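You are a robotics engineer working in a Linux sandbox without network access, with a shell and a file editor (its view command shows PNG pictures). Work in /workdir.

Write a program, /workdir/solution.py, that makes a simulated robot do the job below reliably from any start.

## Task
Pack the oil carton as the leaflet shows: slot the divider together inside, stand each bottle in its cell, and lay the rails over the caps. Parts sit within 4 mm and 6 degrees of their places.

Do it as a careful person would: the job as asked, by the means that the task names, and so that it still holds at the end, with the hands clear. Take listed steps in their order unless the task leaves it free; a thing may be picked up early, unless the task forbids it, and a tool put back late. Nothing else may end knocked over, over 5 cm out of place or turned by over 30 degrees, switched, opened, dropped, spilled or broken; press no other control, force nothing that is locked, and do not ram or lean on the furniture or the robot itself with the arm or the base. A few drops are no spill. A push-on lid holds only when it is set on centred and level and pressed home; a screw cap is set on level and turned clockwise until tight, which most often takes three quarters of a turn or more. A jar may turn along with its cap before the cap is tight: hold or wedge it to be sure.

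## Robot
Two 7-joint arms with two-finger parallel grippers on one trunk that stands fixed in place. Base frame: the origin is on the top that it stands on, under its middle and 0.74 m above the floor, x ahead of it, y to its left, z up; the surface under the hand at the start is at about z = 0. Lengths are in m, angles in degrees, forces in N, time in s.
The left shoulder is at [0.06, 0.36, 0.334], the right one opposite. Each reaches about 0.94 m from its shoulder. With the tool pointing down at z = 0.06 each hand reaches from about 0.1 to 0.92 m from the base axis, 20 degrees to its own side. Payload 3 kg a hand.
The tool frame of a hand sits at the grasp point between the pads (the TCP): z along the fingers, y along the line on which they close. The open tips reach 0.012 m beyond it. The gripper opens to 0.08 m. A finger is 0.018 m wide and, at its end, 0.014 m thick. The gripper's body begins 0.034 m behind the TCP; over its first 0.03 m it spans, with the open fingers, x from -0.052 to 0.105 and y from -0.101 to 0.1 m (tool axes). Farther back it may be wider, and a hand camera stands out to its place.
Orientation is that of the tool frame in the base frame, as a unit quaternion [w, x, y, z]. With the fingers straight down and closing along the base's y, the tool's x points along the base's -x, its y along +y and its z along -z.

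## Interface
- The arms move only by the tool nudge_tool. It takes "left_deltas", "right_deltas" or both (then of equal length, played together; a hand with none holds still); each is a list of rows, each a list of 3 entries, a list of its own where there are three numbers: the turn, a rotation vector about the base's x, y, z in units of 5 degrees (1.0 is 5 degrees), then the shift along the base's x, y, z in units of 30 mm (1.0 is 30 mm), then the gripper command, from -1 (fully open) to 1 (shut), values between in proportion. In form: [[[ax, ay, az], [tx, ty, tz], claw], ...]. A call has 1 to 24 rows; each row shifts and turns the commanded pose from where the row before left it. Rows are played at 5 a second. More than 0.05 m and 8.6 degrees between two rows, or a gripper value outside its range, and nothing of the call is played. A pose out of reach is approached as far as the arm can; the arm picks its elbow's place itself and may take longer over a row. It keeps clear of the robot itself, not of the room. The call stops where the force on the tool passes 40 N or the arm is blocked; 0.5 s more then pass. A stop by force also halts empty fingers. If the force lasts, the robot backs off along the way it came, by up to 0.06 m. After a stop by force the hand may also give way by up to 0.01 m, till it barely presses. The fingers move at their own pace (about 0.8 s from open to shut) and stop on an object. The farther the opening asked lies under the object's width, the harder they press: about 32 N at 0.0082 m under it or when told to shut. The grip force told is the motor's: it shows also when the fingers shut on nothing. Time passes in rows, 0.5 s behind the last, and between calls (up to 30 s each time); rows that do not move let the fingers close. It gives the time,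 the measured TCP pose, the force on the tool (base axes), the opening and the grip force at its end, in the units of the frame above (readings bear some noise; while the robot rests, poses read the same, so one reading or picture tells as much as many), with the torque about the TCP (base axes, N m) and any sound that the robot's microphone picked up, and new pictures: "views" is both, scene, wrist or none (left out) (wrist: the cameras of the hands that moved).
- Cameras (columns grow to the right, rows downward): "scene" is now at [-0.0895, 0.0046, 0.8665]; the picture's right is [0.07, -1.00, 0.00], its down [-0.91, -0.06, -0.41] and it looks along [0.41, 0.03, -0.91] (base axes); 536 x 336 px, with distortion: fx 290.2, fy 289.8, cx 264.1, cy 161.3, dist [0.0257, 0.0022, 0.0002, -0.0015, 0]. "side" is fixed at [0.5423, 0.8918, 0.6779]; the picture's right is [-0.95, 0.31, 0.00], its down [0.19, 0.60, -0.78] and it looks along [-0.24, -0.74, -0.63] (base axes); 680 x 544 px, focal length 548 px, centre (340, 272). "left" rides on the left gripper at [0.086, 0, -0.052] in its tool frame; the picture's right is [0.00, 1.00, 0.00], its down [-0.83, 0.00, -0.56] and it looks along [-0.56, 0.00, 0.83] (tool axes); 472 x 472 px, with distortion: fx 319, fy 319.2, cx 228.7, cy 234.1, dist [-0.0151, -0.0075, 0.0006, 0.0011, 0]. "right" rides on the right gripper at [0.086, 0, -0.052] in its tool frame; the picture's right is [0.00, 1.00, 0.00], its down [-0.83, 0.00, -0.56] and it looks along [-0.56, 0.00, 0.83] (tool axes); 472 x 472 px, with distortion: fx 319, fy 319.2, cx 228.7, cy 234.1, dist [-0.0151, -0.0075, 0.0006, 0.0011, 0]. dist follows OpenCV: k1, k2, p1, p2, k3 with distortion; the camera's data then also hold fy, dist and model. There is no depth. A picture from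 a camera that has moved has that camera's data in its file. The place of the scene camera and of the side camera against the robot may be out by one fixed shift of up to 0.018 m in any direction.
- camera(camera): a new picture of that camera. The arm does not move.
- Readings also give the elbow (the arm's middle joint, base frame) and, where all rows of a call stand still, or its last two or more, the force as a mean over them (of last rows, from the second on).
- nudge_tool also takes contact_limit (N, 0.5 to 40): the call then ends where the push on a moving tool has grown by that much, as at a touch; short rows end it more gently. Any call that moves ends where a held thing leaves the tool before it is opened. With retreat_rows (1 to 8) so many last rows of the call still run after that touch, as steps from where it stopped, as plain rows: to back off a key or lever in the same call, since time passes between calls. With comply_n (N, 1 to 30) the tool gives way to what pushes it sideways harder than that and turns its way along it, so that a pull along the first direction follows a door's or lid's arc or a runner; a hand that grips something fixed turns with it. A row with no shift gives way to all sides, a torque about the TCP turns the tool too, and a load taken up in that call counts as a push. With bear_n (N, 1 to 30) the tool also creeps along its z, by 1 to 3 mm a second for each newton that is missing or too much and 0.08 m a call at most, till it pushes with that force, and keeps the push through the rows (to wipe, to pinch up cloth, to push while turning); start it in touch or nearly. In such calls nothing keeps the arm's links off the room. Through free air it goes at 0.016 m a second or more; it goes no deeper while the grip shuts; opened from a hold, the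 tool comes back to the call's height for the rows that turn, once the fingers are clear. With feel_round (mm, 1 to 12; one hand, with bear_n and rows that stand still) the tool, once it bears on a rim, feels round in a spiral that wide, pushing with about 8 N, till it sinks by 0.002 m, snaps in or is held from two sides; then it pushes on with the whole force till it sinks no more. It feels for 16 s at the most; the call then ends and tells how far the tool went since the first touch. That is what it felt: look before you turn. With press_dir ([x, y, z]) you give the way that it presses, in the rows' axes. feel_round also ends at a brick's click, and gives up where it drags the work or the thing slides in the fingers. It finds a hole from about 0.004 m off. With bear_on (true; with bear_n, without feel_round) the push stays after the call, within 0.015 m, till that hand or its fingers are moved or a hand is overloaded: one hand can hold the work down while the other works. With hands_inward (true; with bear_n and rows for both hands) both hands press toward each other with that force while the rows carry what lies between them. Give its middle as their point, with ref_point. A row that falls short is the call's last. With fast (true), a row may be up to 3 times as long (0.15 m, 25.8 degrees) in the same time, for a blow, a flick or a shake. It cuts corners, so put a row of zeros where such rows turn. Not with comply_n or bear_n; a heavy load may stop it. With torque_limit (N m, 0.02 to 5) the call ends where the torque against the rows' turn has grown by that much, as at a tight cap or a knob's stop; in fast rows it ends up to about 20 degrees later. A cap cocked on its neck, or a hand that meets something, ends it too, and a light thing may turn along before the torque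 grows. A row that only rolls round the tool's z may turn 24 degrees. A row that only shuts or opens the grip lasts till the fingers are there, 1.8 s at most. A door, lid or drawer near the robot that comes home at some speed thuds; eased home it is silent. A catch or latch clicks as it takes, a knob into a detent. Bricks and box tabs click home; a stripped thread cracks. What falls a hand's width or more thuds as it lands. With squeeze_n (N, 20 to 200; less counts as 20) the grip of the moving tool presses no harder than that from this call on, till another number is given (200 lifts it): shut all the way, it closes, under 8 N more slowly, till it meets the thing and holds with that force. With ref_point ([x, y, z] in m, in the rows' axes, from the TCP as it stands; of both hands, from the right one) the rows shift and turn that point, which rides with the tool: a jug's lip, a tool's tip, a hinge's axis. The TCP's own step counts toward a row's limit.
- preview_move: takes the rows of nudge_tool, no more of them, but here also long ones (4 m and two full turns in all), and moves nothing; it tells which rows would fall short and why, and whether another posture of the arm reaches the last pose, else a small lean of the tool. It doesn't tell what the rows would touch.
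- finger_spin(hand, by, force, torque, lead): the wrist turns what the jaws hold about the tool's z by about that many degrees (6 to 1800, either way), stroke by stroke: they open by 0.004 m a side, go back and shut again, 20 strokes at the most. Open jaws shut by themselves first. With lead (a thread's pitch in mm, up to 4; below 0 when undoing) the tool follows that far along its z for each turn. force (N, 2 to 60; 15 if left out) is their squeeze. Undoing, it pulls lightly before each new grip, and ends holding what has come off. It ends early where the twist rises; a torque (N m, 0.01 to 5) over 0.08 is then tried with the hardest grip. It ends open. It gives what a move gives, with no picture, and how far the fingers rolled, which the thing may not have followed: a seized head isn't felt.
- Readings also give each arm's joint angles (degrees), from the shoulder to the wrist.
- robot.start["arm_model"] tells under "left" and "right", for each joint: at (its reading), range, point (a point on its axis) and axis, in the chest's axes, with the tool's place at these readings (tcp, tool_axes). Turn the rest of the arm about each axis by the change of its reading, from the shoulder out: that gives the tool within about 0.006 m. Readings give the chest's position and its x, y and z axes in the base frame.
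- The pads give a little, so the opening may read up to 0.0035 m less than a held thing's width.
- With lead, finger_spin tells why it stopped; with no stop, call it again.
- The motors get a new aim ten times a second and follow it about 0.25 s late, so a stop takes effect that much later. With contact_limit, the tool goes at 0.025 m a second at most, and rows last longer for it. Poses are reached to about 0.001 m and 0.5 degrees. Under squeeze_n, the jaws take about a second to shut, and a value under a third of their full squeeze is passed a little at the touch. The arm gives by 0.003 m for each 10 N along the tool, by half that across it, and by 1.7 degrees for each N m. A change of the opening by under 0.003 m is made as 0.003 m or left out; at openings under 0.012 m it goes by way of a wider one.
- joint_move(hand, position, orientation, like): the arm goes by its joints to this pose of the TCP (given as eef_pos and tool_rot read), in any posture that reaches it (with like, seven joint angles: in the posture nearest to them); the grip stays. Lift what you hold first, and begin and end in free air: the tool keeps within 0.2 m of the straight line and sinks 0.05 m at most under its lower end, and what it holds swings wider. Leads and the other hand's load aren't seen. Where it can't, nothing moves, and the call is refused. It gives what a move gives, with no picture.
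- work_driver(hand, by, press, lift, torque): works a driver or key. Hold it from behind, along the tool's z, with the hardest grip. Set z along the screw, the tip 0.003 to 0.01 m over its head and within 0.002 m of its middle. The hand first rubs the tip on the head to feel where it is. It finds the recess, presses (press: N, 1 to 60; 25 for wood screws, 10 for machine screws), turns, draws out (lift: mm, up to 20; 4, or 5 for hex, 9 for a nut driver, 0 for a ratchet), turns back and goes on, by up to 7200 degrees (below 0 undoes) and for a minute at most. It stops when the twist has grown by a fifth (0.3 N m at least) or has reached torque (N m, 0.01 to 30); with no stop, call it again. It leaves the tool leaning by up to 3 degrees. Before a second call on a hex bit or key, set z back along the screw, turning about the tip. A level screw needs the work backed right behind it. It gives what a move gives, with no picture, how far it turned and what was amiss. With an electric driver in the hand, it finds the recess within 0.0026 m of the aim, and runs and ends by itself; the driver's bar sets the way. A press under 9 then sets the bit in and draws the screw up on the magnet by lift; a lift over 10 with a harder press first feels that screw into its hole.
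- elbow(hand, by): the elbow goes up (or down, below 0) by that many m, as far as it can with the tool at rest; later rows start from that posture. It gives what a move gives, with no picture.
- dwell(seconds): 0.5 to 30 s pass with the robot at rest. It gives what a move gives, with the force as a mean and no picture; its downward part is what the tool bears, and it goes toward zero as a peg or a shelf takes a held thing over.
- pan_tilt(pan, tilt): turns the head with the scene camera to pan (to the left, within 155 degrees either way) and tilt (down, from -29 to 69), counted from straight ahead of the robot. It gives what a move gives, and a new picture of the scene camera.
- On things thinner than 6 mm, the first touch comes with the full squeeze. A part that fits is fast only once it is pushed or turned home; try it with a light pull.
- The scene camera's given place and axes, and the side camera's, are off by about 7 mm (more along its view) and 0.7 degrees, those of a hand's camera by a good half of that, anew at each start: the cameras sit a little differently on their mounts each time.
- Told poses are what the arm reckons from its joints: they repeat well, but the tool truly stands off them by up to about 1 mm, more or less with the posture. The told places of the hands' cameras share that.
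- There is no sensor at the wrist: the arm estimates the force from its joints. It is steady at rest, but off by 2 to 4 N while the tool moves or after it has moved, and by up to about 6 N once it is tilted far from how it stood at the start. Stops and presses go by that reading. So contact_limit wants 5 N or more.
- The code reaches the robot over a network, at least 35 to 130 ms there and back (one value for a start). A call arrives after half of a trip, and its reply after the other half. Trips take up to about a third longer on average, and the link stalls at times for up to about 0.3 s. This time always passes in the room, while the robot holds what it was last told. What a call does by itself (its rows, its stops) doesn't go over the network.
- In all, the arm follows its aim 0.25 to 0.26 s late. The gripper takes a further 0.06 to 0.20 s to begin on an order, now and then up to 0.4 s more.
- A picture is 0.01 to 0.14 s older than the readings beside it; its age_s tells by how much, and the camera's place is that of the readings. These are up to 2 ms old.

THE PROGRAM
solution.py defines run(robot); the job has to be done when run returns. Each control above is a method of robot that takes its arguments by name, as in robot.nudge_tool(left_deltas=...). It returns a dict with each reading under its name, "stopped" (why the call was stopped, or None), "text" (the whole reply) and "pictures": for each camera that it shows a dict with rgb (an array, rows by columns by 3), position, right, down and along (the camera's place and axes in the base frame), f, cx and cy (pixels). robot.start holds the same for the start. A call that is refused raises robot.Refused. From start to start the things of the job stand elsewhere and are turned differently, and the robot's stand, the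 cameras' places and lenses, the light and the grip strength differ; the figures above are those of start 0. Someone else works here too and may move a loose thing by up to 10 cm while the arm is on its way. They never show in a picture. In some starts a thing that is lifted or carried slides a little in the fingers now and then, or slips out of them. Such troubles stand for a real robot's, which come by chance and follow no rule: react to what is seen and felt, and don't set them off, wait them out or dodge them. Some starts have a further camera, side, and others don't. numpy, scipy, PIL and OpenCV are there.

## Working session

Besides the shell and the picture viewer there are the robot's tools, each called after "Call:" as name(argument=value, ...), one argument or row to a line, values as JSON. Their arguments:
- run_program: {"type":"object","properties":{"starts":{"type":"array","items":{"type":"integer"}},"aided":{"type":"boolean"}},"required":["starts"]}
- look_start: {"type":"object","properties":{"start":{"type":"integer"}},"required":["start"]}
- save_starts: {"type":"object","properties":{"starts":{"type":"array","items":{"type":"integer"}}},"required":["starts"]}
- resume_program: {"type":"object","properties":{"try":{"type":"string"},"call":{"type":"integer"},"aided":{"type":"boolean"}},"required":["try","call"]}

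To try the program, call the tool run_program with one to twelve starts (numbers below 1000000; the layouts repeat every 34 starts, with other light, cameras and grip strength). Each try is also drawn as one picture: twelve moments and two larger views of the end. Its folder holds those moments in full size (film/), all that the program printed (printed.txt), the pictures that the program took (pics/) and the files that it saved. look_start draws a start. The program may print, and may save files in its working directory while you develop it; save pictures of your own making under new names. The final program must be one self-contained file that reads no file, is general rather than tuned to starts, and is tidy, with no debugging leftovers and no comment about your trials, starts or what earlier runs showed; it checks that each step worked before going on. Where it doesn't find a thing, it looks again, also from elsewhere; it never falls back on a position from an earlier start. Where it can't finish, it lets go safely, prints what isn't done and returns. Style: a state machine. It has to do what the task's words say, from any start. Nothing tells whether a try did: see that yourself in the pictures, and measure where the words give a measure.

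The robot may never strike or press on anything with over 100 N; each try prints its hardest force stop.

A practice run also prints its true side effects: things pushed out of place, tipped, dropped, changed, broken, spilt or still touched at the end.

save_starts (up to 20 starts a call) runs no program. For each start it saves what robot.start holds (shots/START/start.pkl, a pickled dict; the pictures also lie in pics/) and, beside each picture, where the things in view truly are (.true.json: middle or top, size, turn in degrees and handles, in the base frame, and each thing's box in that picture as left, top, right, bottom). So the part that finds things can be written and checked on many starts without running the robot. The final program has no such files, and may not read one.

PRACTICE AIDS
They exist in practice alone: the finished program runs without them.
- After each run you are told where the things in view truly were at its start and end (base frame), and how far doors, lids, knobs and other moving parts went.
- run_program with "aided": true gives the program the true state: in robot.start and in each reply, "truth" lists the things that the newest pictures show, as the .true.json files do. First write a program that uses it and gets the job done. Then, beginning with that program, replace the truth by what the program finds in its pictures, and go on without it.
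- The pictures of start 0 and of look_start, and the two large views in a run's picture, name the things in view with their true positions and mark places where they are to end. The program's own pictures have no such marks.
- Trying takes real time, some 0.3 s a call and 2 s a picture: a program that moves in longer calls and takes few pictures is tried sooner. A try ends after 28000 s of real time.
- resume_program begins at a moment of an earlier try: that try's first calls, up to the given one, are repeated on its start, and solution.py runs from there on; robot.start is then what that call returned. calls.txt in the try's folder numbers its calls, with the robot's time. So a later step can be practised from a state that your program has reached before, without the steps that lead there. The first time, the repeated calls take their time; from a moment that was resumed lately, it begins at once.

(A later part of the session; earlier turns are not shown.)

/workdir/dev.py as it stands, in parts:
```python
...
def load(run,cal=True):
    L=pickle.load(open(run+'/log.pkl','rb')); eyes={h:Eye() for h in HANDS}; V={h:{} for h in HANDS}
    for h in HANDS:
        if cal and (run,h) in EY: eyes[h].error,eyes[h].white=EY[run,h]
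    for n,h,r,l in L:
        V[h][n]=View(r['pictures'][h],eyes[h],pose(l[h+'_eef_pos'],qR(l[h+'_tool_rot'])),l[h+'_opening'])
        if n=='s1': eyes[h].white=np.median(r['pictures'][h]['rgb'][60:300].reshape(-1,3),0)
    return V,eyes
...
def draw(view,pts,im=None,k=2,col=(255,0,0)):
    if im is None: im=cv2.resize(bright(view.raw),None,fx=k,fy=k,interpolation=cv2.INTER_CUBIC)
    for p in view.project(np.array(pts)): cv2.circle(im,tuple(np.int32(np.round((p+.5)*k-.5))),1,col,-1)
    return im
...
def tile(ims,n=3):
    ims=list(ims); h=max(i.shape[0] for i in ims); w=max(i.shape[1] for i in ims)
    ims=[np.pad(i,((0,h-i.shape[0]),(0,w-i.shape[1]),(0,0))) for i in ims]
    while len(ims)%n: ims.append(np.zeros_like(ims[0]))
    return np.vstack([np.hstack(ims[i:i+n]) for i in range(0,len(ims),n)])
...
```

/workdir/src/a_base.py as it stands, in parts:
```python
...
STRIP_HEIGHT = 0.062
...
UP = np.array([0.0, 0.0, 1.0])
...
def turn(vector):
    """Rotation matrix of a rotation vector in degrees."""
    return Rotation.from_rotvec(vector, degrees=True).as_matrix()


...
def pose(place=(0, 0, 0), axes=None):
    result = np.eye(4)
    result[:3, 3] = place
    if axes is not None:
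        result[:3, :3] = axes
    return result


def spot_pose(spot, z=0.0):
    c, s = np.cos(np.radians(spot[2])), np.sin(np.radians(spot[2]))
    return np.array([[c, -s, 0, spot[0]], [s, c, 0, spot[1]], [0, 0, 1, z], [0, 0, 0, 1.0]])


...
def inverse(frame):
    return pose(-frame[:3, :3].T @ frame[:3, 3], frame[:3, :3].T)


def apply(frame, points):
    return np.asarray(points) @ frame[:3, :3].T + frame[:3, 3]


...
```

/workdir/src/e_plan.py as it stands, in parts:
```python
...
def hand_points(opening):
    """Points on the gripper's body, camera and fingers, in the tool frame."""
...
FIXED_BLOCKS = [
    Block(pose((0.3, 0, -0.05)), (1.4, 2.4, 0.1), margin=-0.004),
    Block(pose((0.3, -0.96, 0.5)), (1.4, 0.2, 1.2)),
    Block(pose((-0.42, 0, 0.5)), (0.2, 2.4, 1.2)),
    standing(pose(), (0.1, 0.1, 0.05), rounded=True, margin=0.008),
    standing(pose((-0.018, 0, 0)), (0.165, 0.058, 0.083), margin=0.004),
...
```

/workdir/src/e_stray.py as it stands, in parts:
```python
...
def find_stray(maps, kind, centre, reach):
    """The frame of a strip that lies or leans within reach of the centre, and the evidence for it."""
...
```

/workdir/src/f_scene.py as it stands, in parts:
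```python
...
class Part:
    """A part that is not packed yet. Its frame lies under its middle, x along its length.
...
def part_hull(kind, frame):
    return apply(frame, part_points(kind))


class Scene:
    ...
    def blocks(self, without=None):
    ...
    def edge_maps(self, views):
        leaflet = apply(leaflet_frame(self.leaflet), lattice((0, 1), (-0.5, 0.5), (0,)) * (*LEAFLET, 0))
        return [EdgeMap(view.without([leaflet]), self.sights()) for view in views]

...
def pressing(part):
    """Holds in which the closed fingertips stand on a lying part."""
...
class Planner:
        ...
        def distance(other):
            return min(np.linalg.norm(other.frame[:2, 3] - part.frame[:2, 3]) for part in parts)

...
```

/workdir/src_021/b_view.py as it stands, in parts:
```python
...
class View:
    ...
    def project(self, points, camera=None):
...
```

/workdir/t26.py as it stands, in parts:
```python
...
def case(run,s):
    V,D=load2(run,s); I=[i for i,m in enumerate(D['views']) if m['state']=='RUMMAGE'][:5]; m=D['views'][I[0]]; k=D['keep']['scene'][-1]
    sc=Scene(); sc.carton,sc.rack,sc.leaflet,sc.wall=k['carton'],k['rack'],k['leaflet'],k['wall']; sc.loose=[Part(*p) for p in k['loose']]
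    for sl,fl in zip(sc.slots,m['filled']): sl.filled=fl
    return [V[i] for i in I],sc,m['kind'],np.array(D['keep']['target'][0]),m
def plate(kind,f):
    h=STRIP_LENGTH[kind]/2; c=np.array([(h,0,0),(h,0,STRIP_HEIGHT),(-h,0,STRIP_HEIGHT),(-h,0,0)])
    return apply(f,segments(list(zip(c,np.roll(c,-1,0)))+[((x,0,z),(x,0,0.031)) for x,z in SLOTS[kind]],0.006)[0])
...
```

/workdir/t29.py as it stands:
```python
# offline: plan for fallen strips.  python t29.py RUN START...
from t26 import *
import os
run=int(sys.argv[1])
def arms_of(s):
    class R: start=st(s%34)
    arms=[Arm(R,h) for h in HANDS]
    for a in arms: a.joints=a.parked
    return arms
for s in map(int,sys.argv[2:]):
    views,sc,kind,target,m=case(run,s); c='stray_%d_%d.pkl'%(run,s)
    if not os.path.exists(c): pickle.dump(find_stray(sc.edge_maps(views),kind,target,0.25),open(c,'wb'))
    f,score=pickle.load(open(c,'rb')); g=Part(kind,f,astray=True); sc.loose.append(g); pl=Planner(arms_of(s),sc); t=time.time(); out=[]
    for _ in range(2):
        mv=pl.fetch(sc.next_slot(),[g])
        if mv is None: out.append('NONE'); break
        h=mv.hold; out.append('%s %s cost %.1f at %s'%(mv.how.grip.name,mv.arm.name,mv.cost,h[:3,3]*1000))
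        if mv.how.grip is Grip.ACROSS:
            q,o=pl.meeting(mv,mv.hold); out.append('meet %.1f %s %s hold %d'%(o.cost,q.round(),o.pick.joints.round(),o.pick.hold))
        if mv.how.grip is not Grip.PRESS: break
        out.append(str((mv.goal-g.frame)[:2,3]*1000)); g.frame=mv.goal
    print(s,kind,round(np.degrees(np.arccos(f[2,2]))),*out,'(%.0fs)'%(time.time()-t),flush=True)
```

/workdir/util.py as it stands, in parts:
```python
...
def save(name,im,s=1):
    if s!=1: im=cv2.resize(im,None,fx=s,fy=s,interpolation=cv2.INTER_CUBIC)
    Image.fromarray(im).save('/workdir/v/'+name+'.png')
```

```bash
cd /workdir && export OMP_NUM_THREADS=1; python - <<'E'
import sys; sys.argv=['x','21']
from t29 import *
views,sc,kind,target,m=case(21,52); f,s=find_stray(sc.edge_maps(views),kind,target,0.25)
print([(p.kind,p.frame[:2,3]) for p in sc.loose if p.kind=='rail'])
ims=[]
for v in views[:4]:
    c=v.project(apply(f,(0,0,.031))); x,y=np.clip(np.int32(c),130,472-130); ims.append(draw(v,plate(kind,f),k=1)[y-130:y+130,x-130:x+130])
save('a',tile(ims,4))
for s,fn in ((48,righting),(41,None)):
    views,sc,kind,target,m=case(21,s); f,_=pickle.load(open('stray_21_%d.pkl'%s,'rb')); g=Part(kind,f,astray=True); how=fn(kind) if fn else pressing(g)
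    B=FIXED_BLOCKS+sc.blocks(); res=[]; edge=pose((STRIP_HEIGHT - 0.008) * UP)
    print(s,part_hull(kind,f)[[0,1,-2,-1]]*1000,[(i,round(float(b.distance(part_hull(kind,f)).min())*1000,1)) for i,b in enumerate(B) if b.distance(part_hull(kind,f)).min()<0.004])
    for r in how.rolls:
      for yaw in how.turns:
        for i,h in enumerate(how.holds):
            P=apply(f@edge@pose(axes=turn([r,0,0]))@inverse(edge)@spot_pose((0,0,yaw))@h.frame,hand_points(how.opening)); d=[b.distance(P) for b in B]; k=np.argmin([x.min() for x in d])
            res.append((round(float(d[k].min())*1000,1),r,yaw,i,int(k),(hand_points(how.opening)[d[k].argmin()]*1000).round().tolist()))
    print(sorted(res,reverse=True)[:4],B[sorted(res,reverse=True)[0][4]].size)
E
```

```text
[('rail', array([0.27, 0.47])), ('rail', array([0.29, 0.58])), ('rail', array([ 0.24, -0.34]))]
48 [[388.24 295.23  42.54]
 [367.83 274.34  97.24]
 [252.47 319.94   1.3 ]
 [232.06 299.06  55.99]] [(17, 2.7), (19, -1.6), (47, -0.9)]
[(10.2, 28, 0, 58, 16, [-10.0, 21.0, 10.0]), (10.0, 28, 0, 53, 16, [-10.0, 21.0, 10.0]), (9.6, 14, 0, 58, 16, [-10.0, 22.0, -5.0]), (8.9, 28, 180, 69, 17, [10.0, -10.0, 10.0])] (np.float64(0.2126), 0.012, np.float64(0.076))
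41 [[236.85 144.72   6.58]
 [239.58  83.49  -2.78]
 [441.64 153.04  11.85]
 [444.36  91.81   2.49]] [(0, 1.2), (15, -2.4), (17, 0.8), (18, -2.4), (19, -9.9), (47, 3.7)]
[(-1.8, 0, 0, 160, 47, [-23.0, 86.0, -47.0]), (-2.0, 0, 0, 87, 47, [-31.0, -6.0, -44.0]), (-2.1, 0, 0, 158, 18, [40.0, 19.0, -44.0]), (-2.4, 0, 0, 159, 47, [-23.0, 71.0, -47.0])] [0.14 0.   0.06]
```

View /workdir/v/a.png

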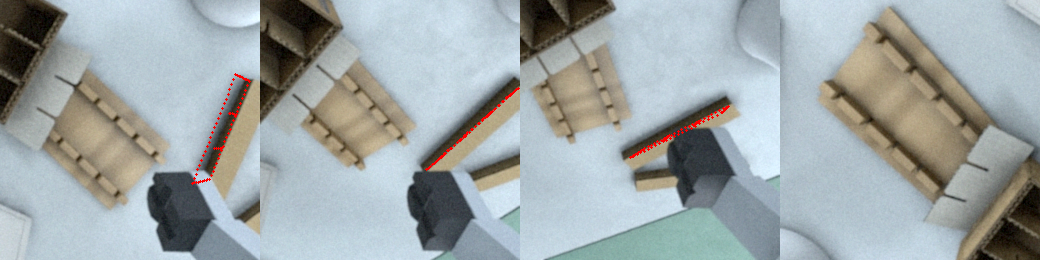

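```bash
cd /workdir && ls && wc -l src/*.py
```

```text
build.py
built
cal1.py
cal2.py
cal3.py
chk.py
dev.py
devhook.py
drop1.py
ed.py
ends.py
ev.py
eyes.pkl
g_old.py
lay0.pkl
lay1.pkl
lay10.pkl
lay11.pkl
lay12.pkl
lay13.pkl
lay14.pkl
lay15.pkl
lay16.pkl
lay17.pkl
lay18.pkl
lay19.pkl
lay2.pkl
lay20.pkl
lay21.pkl
lay22.pkl
lay23.pkl
lay24.pkl
lay25.pkl
lay26.pkl
lay27.pkl
lay28.pkl
lay29.pkl
lay3.pkl
lay30.pkl
lay31.pkl
lay32.pkl
lay33.pkl
lay4.pkl
lay5.pkl
lay6.pkl
lay7.pkl
lay8.pkl
lay9.pkl
lg.sh
lib0.py
p.py
pics
probe.py
probe2.py
runs
s0.txt
s1.txt
shots
show.py
show2.py
sim.py
sim2.py
sim3.py
sim4.py
sim5.py
solution.py
src
src_014
src_019
src_021
start0
stray_21_34.pkl
stray_21_36.pkl
stray_21_39.pkl
stray_21_41.pkl
stray_21_42.pkl
stray_21_44.pkl
stray_21_48.pkl
stray_21_49.pkl
stray_21_50.pkl
stray_21_51.pkl
stray_21_52.pkl
t.py
t1.py
t10.py
t11.py
t12.py
t13.py
t14.py
t15.py
t16.py
t17.py
t18.py
t19.py
t2.py
t20.py
t21.py
t22.py
t23.py
t24.py
t25.py
t26.py
t27.py
t28.py
t29.py
t3.py
t4.py
t5.py
t6.py
t7.py
t8.py
t9.py
tex.pkl
util.py
v
why.py
   139 src/a_base.py
   314 src/b_view.py
   460 src/c_find.py
   176 src/d_arm.py
   183 src/e_plan.py
   118 src/e_stray.py
   532 src/f_scene.py
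   191 src/g_crew.py
   531 src/h_job.py
  2644 total
```

```bash
cd /workdir && cat src/a_base.py src/b_view.py
```

```text
"""Packs the oil carton: two long strips, three short strips, twelve bottles, three rails.

Everything is found and measured with the two wrist cameras. Lengths are in metres and
angles in degrees. A "spot" is (x, y, yaw) on the table; a "pose" is a 4 x 4 matrix.
"""
import copy
import itertools
from dataclasses import dataclass, field, replace
from enum import Enum, auto
from functools import cached_property

import cv2
import numpy as np
from scipy.ndimage import gaussian_filter1d
from scipy.sparse.csgraph import dijkstra
from scipy.spatial.transform import Rotation

# ---------------------------------------------------------------- the parts

CARTON = np.array([0.2126, 0.1516, 0.076])
CARTON_WALL = 0.003
CARTON_FLOOR = 0.006
CELL_PITCH = 0.049
STRIP_LENGTH = {"long": 0.205, "short": 0.144}
STRIP_HEIGHT = 0.062
STRIP_THICKNESS = 0.003
FLUTE_PITCH = {"long": 0.00777, "short": 0.007655}
FLUTE_CREST = np.array([0.0, -0.00075])
FLUTE_STEP = 0.0005
SLOTS = {"long": [(x * CELL_PITCH, STRIP_HEIGHT) for x in (-1, 0, 1)], "short": [(x * CELL_PITCH, 0) for x in (-0.5, 0.5)]}
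RACK_ORDER = ("short", "short", "short", "long", "long")
RACK = np.array([0.128, 0.19, 0.02])
RACK_PITCH = 0.035
RACK_BARS = 0.038
RACK_TOP = 0.070
RAIL = np.array([0.190, 0.031, 0.0173])
RAIL_WALL = 0.003
BOTTLE_HEIGHT, BOTTLE_RADIUS, BOTTLE_SHOULDER = 0.095, 0.020, 0.059
CAP_HEIGHT, CAP_RADIUS = 0.020, 0.011
LABEL = (0.0185, 0.0427)
COLOURS = ("blue", "green", "orange")
LEAFLET = np.array([0.302, 0.42])
LEAFLET_LEAN, LEAFLET_FOOT = 60.0, 0.0047
NEAREST_WALL, NARROWEST_TABLE = 0.69, 0.44
TABLE = ((-0.12, -0.86), (0.74, 0.80))

# Weights on white-balanced RGB that make the named surface stand out from the table.
TINTS = {
    "blue": (-1.2, 0.0, 1.2),
    "green": (-1.1, 2.2, -1.1),
    "orange": (0.87, 0.0, -0.87),
    "card": (2.2, 0.0, -2.2),
    "paper": (2.5, 0.0, -2.0),
}

# ---------------------------------------------------------------- the robot

HANDS = ("left", "right")
FULL_OPENING = 0.08
PAD_GIVE = 0.0006
FINGERTIP = np.array([0.009, 0.0, 0.0105])
CAMERA_PLACE = np.array([0.0864, 0.0, -0.052])
CAMERA_PITCH = 34.25
MOUNT_SPREAD = (0.004, 0.004, 0.004, 0.3, 0.3, 0.3)
UP = np.array([0.0, 0.0, 1.0])


# ---------------------------------------------------------------- geometry

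def turn(vector):
    """Rotation matrix of a rotation vector in degrees."""
    return Rotation.from_rotvec(vector, degrees=True).as_matrix()


def turn_vector(matrix):
    return Rotation.from_matrix(matrix).as_rotvec(degrees=True)


def pose(place=(0, 0, 0), axes=None):
    result = np.eye(4)
    result[:3, 3] = place
    if axes is not None:
        result[:3, :3] = axes
    return result


def spot_pose(spot, z=0.0):
    c, s = np.cos(np.radians(spot[2])), np.sin(np.radians(spot[2]))
    return np.array([[c, -s, 0, spot[0]], [s, c, 0, spot[1]], [0, 0, 1, z], [0, 0, 0, 1.0]])


def pose_spot(frame):
    return np.array([frame[0, 3], frame[1, 3], heading(frame[:, 0])])


def tool_pose(place, yaw=0.0, tilt=0.0):
    """Fingers down, camera towards the robot; tilt swings the camera's view towards the vertical."""
    return pose(place, turn([0, 0, yaw]) @ turn([0, tilt, 0]) @ np.diag([-1.0, 1.0, -1.0]))


def tip_pose(place, yaw, tilt):
    """Like tool_pose, but with the fingertips' lowest edge at the place."""
    return tool_pose(place, yaw, tilt) @ pose(FINGERTIP * (np.sign(tilt), 0, -1))


def shifted(frame, by):
    return pose(frame[:3, 3] + by, frame[:3, :3])


def inverse(frame):
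    return pose(-frame[:3, :3].T @ frame[:3, 3], frame[:3, :3].T)


def apply(frame, points):
    return np.asarray(points) @ frame[:3, :3].T + frame[:3, 3]


def wrap(angle, period=360.0):
    return (angle + period / 2) % period - period / 2


def unit(vectors):
    return vectors / np.maximum(np.linalg.norm(vectors, axis=-1, keepdims=True), 1e-12)


def heading(vector):
    return np.degrees(np.arctan2(vector[1], vector[0]))


def lattice(*values):
    return np.array(list(itertools.product(*values)), float)


def camera_mount(error):
    """Pose of a wrist camera in its tool frame, given its shift and turn from the drawing."""
    c, s = np.cos(np.radians(CAMERA_PITCH)), np.sin(np.radians(CAMERA_PITCH))
    drawn = np.array([[0, 1, 0], [-c, 0, -s], [-s, 0, c]]).T
    return pose(CAMERA_PLACE + error[:3], turn(error[3:]) @ drawn)


# ---------------------------------------------------------------- pictures

@dataclass
class Eye:
    """What has been learnt about one wrist camera."""
    error: np.ndarray = field(default_factory=lambda: np.zeros(6))
    white: np.ndarray = field(default_factory=lambda: np.full(3, 64.0))


class View:
    """A wrist camera's picture together with the pose of the tool that carried it."""

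    def __init__(self, picture, eye, tool, opening):
        self.raw = picture["rgb"]
        self.focal = np.array([picture["f"], picture.get("fy", picture["f"])])
        self.centre = np.array([picture["cx"], picture["cy"]])
        self.distortion = picture.get("dist", (0, 0, 0, 0, 0))
        self.eye, self.tool, self.opening = eye, tool, opening

    @cached_property
    def free(self):
        """1 at the pixels that neither the fingers nor the picture's border take up."""
        mask = np.zeros(self.raw.shape[:2], np.float32)
        mask[2:-2, 2:-2] = 1
        for side in (-1, 1):
            for part in finger_hulls(self.opening, side):
                self.hide(apply(self.tool, part), mask)
        return mask

    @property
    def camera(self):
        return self.tool @ camera_mount(self.eye.error)

    def project(self, points, camera=None):
        local = apply(inverse(self.camera if camera is None else camera), points)
        depth = np.maximum(local[..., 2], 1e-3)
        x, y = np.clip(local[..., 0] / depth, -1.6, 1.6), np.clip(local[..., 1] / depth, -1.6, 1.6)
        k1, k2, p1, p2 = self.distortion[:4]
        r = x * x + y * y
        scale = 1 + r * (k1 + r * k2)
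        bent = np.stack([x * scale + 2 * p1 * x * y + p2 * (r + 2 * x * x),
                         y * scale + 2 * p2 * x * y + p1 * (r + 2 * y * y)], -1)
        return bent * self.focal + self.centre

    def hide(self, points, mask=None):
        """Marks the pixels behind a convex body as not to be used."""
        mask = self.free if mask is None else mask
        hull = cv2.convexHull(np.round(self.project(points)).astype(np.int32))
        cv2.fillConvexPoly(mask, hull, 0)
        cv2.polylines(mask, [hull], True, 0, 7)

    def without(self, hulls):
        """The same view with the convex bodies hidden."""
        view = copy.copy(self)
        view.free = self.free.copy()
        for hull in hulls:
            view.hide(hull)
        return view

    def colours(self, blur=0.0):
        rgb = (self.raw / self.eye.white).astype(np.float32)
        return cv2.GaussianBlur(rgb, (0, 0), blur) if blur else rgb

    @cached_property
    def log_light(self):
        return np.log(self.colours(0.7).mean(-1) + 0.1)

    @cached_property
    def not_blue(self):
        """Falls from card to the table, and is flat within the card and on brighter things."""
        return -np.clip(self.colours()[..., 2], 0.35, 0.85)

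    @cached_property
    def not_table(self):
        return self.tint("card") + np.minimum(self.not_blue, -0.45)

    @cached_property
    def whiteness(self):
        return self.colours().min(-1)

    def tint(self, name):
        return self.colours() @ np.float32(TINTS[name])

    def brown(self):
        """1 where the picture has the hue of brown card, however dark."""
        r, _, b = np.moveaxis(self.colours(1.0), -1, 0)
        return np.clip(((r - b) / (r + b + 0.05) - 0.08) / 0.12, 0, 1)

    def solid(self):
        """1 where the picture shows brown card or something much darker than the table."""
        return np.maximum(self.brown(), np.clip((0.75 - self.colours(1.0).mean(-1)) / 0.25, 0, 1))

    def sees(self, points):
        return sample(self.free, self.project(points)) > 0.99


def sample(image, pixels):
    """Bilinear values of an image at pixel positions of any shape; 0 outside."""
    flat = np.float32(pixels).reshape(-1, 2)
    padded = np.zeros((len(flat) // 1024 + 1, 1024, 2), np.float32)
    padded.reshape(-1, 2)[:len(flat)] = flat
    values = cv2.remap(image, padded, None, cv2.INTER_LINEAR)
    return values.reshape((-1,) + image.shape[2:])[:len(flat)].reshape(pixels.shape[:-1] + image.shape[2:])


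def finger_hulls(opening, side):
    """Corners, in the tool frame, of the pad and the shank of one finger."""
    def slices(rows):
        return np.array([(x, side * (opening / 2 + y), z)
                         for z, inner, outer, half in rows for y in (inner, outer) for x in (-half, half)])
    return (slices([(0.0105, -0.001, 0.010, 0.0095), (-0.007, -0.001, 0.010, 0.0095)]),
            slices([(-0.005, 0.004, 0.011, 0.0095), (-0.022, 0.011, 0.024, 0.012), (-0.034, 0.011, 0.025, 0.013)]))


class Plan:
    """A level grid on which pictures are laid out as seen from straight above."""

    def __init__(self, low, high, step):
        self.low, self.step = np.array(low[:2], float), step
        self.x, self.y = np.meshgrid(np.arange(low[0], high[0], step), np.arange(low[1], high[1], step))

    @classmethod
    def around(cls, centre, reach, step):
        return cls(np.array(centre[:2]) - reach, np.array(centre[:2]) + reach, step)

    def lay(self, view, image, z):
        """The image's values where the grid, at height z, shows in the view; and where it does show."""
        pixels = view.project(np.stack([self.x, self.y, np.full_like(self.x, z)], -1))
        return sample(image, pixels), sample(view.free, pixels) > 0.99

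    def kernel(self, reach, yaw=0.0):
        """Lengthwise and crosswise coordinates of a filter kernel turned by yaw."""
        n = int(reach / self.step) + 1
        x, y = np.meshgrid(np.arange(-n, n + 1) * self.step, np.arange(-n, n + 1) * self.step)
        c, s = np.cos(np.radians(yaw)), np.sin(np.radians(yaw))
        return c * x + s * y, c * y - s * x

    @staticmethod
    def mean(values, where):
        return cv2.filter2D(np.float32(values), -1, np.float32(where / where.sum()), borderType=cv2.BORDER_CONSTANT)

    def peaks(self, score, floor, apart, most):
        """Grid indices of the highest scores over floor that lie well apart."""
        score, found = score.copy(), []
        while len(found) < most:
            at = np.unravel_index(score.argmax(), score.shape)
            if score[at] < floor:
                break
            found.append(at)
            score[np.hypot(self.x - self.x[at], self.y - self.y[at]) < apart] = -np.inf
        return found


# ---------------------------------------------------------------- fitting outlines to edges

@dataclass
class Outline:
    """Points on a model's edges, running anticlockwise as the camera sees them.

    pixels(x, points) projects them for the parameters x. The image is higher inside than outside.
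    """
    view: View
    image: np.ndarray
    points: np.ndarray
    tangents: np.ndarray
    pixels: callable
    least_step: float = 0.04
    masked: bool = True
    noise: float = 1.0
    tolerance: float = 1.0


@dataclass
class Fit:
    """Fitted parameters and, for each outline point, its tangent, whether it shows and whether it lies on an edge."""
    x: np.ndarray
    tangents: np.ndarray
    seen: np.ndarray
    close: np.ndarray

    @property
    def support(self):
        return self.close.sum() / max(self.seen.sum(), 1)

    @property
    def weakest_support(self):
        """The support of the edges along x or of those along y, whichever is less. Few points count for little."""
        along_x = np.abs(self.tangents[:, 0]) > 0.7
        return min(self.close[edges].sum() / (self.seen[edges].sum() + 4) for edges in (along_x, ~along_x))


def segments(corners, spacing, trim=0.0):
    """Points and tangents along the lines from corners[i][0] to corners[i][1]."""
    points, tangents = [], []
    for a, b in np.asarray(corners, float):
        length = np.linalg.norm(b - a)
        along = np.linspace(trim, length - trim, max(3, round(length / spacing)))[:, None]
        points.append(a + along * (b - a) / length)
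        tangents.append(np.tile((b - a) / length, (len(along), 1)))
    return np.vstack(points), np.vstack(tangents)


def find_edges(outline, x, radius):
    """For each outline point, the steepest fall of the image within radius pixels along its normal."""
    pixels = outline.pixels(x, outline.points)
    along = unit(outline.pixels(x, outline.points + 1e-4 * outline.tangents) - pixels)
    normals = np.stack([-along[:, 1], along[:, 0]], -1)
    offsets = np.arange(-radius - 2.5, radius + 2.6, 0.5)
    line = pixels[:, None] + offsets[:, None] * normals[:, None]
    profile = np.mean([sample(outline.image, line + k * along[:, None]) for k in (-2, -1, 0, 1, 2)], axis=0)
    slope = -2 * gaussian_filter1d(profile, 1.4, axis=1, order=1)[:, 4:-4]
    offsets = offsets[4:-4]
    best = (slope * (1 - 0.4 * (offsets / (radius + 0.5)) ** 2))[:, 1:-1].argmax(1) + 1
    before, peak, after = (slope[np.arange(len(best)), best + k] for k in (-1, 0, 1))
    bend = np.minimum(before - 2 * peak + after, -1e-9)
    edges = pixels + (offsets[best] + 0.5 * np.clip(0.5 * (before - after) / bend, -1, 1))[:, None] * normals
    shown = outline.view.free if outline.masked else np.ones_like(outline.image)
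    ends = [edges + 2 * normals, edges - 2 * normals, pixels + 4 * normals, pixels - 4 * normals]
    seen = (sample(shown, np.array(ends)) > 0.99).all(0)
    return edges, normals, seen, seen & (peak > outline.least_step)


def fit_outlines(outlines_at, start, spread, radii):
    """Robust fit of the parameters, which are expected within about spread of start."""
    start, spread = np.array(start, float), np.array(spread, float)
    x = start.copy()
    for radius in radii:
        outlines = list(outlines_at(x))
        edges, normals, seen, found = map(np.concatenate, zip(*(find_edges(o, x, radius) for o in outlines)))
        noise = np.concatenate([np.full(len(o.points), o.noise) for o in outlines])

        def misses(at):
            return ((np.vstack([o.pixels(at, o.points) for o in outlines]) - edges) * normals).sum(1)

        miss = misses(x)
        slopes = np.stack([misses(x + 1e-3 * step) - miss for step in np.diag(spread)], 1) / 1e-3
        move = np.zeros(len(x))
        for scale in np.geomspace(radius, max(0.4, radius / 5), 6):
            weights = found / (1 + ((miss + slopes @ move) / scale) ** 2) ** 2 / (noise * max(1, scale)) ** 2
            normal = slopes.T @ (weights[:, None] * slopes) + np.eye(len(x))
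            move = -np.linalg.solve(normal, slopes.T @ (weights * miss) + (x - start) / spread)
        x = x + move * spread
    close = found & (np.abs(misses(x)) < np.concatenate([np.full(len(o.points), o.tolerance) for o in outlines]))
    return Fit(x, np.vstack([o.tangents for o in outlines]), seen, close)


def carton_outline(view, spot, pixels):
    """The carton's silhouette: its rim, or its foot where a wall shows from outside. Edge-on walls are left out."""
    eye = apply(inverse(spot_pose(spot)), view.camera[:3, 3])
    corners = np.array([(1, 1, 0), (-1, 1, 0), (-1, -1, 0), (1, -1, 0)]) * CARTON / 2
    for ends in np.stack([corners, np.roll(corners, -1, 0)], 1):
        middle = ends.mean(0)
        outside = (eye - middle) @ unit(middle)
        if outside < 0.001:
            yield Outline(view, view.not_blue, *segments([ends + CARTON[2] * UP], 0.005, 0.004), pixels)
        elif outside > 0.012:
            yield Outline(view, view.not_table, *segments([ends], 0.005, 0.004), pixels, noise=2.5)


def fit_carton(views, spot, radii=(8, 4, 2, 2), spread=(0.02, 0.02, 8)):
    """Fits the carton's spot, allowing for a small error in the cameras' height."""
    def outlines(x):
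        return [o for view in views for o in carton_outline(
            view, x[:3], lambda at, points, v=view: v.project(apply(spot_pose(at[:3], at[3]), points)))]
    fit = fit_outlines(outlines, (*spot, 0), (*spread, 0.0004), radii)
    return replace(fit, x=fit.x[:3])


def pad_outline(opening):
    """Visible edges of the two dark finger pads, in the tool frame."""
    y = opening / 2
    path = [(0.00888, y + 0.001, 0.0096), (0.00888, y + 0.00934, 0.0096), (0.00888, y + 0.00936, -0.00593),
            (0.00888, y + 0.00792, -0.00593), (-0.00768, y + 0.00792, -0.00593), (-0.00768, y, -0.00593)]
    lines = np.array([(path[i + 1], path[i]) for i in (0, 1, 3, 4)])
    return segments(np.vstack([lines, lines[:, ::-1] * (1, -1, 1)]), 0.001, trim=0.0018)


def pad_sighting(view):
    return Outline(view, -view.colours()[..., 1], *pad_outline(view.opening), masked=False, noise=2.0,
                   pixels=lambda at, points: view.project(points, camera_mount(at[:6])))


def calibrate_on_pads(eye, views):
    """Finds the camera's place on its mount from where the open pads show."""
    shifts = np.array(list(itertools.product(np.arange(-0.016, 0.017, 0.001), repeat=3)))
    score = np.zeros(len(shifts))
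    drawn = camera_mount(np.zeros(6))
    for view in views:
        points, tangents = (part[::3] for part in pad_outline(view.opening))
        along = unit(view.project(points + 1e-4 * tangents, drawn) - view.project(points, drawn))
        outward = 3.5 * np.stack([-along[:, 1], along[:, 0]], -1)
        pixels = view.project(points - shifts[:, None], drawn)
        light = np.log(view.colours(1.5)[..., 1] + 0.1)
        score += np.clip(sample(light, pixels + outward) - sample(light, pixels - outward), -0.3, 0.5).mean(1)
    start = np.r_[shifts[score.argmax()], 0, 0, 0]
    eye.error = fit_outlines(lambda x: [pad_sighting(v) for v in views], start, MOUNT_SPREAD, (6, 3, 2)).x


def calibrate_on_carton(eye, views, spot):
    """Fits the camera's mount to its pads and to the carton as seen from several poses."""
    def carton(x, i):
        def pixels(at, points):
            camera = shifted(views[i].tool @ camera_mount(at[:6]), at[9 + 3 * i:12 + 3 * i])
            return views[i].project(apply(spot_pose(at[6:9]), points), camera)
        return carton_outline(views[i], x[6:9], pixels)

    start = np.r_[eye.error, fit_carton(views, spot, (12, 8, 5)).x, np.zeros(3 * len(views))]
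    spread = MOUNT_SPREAD + (0.02, 0.02, 5) + (0.0003,) * 3 * len(views)
    fit = fit_outlines(lambda x: [o for i, v in enumerate(views) for o in [pad_sighting(v), *carton(x, i)]],
                       start, spread, (8, 5, 3, 2, 2))
    eye.error = fit.x[:6]
    return fit
```

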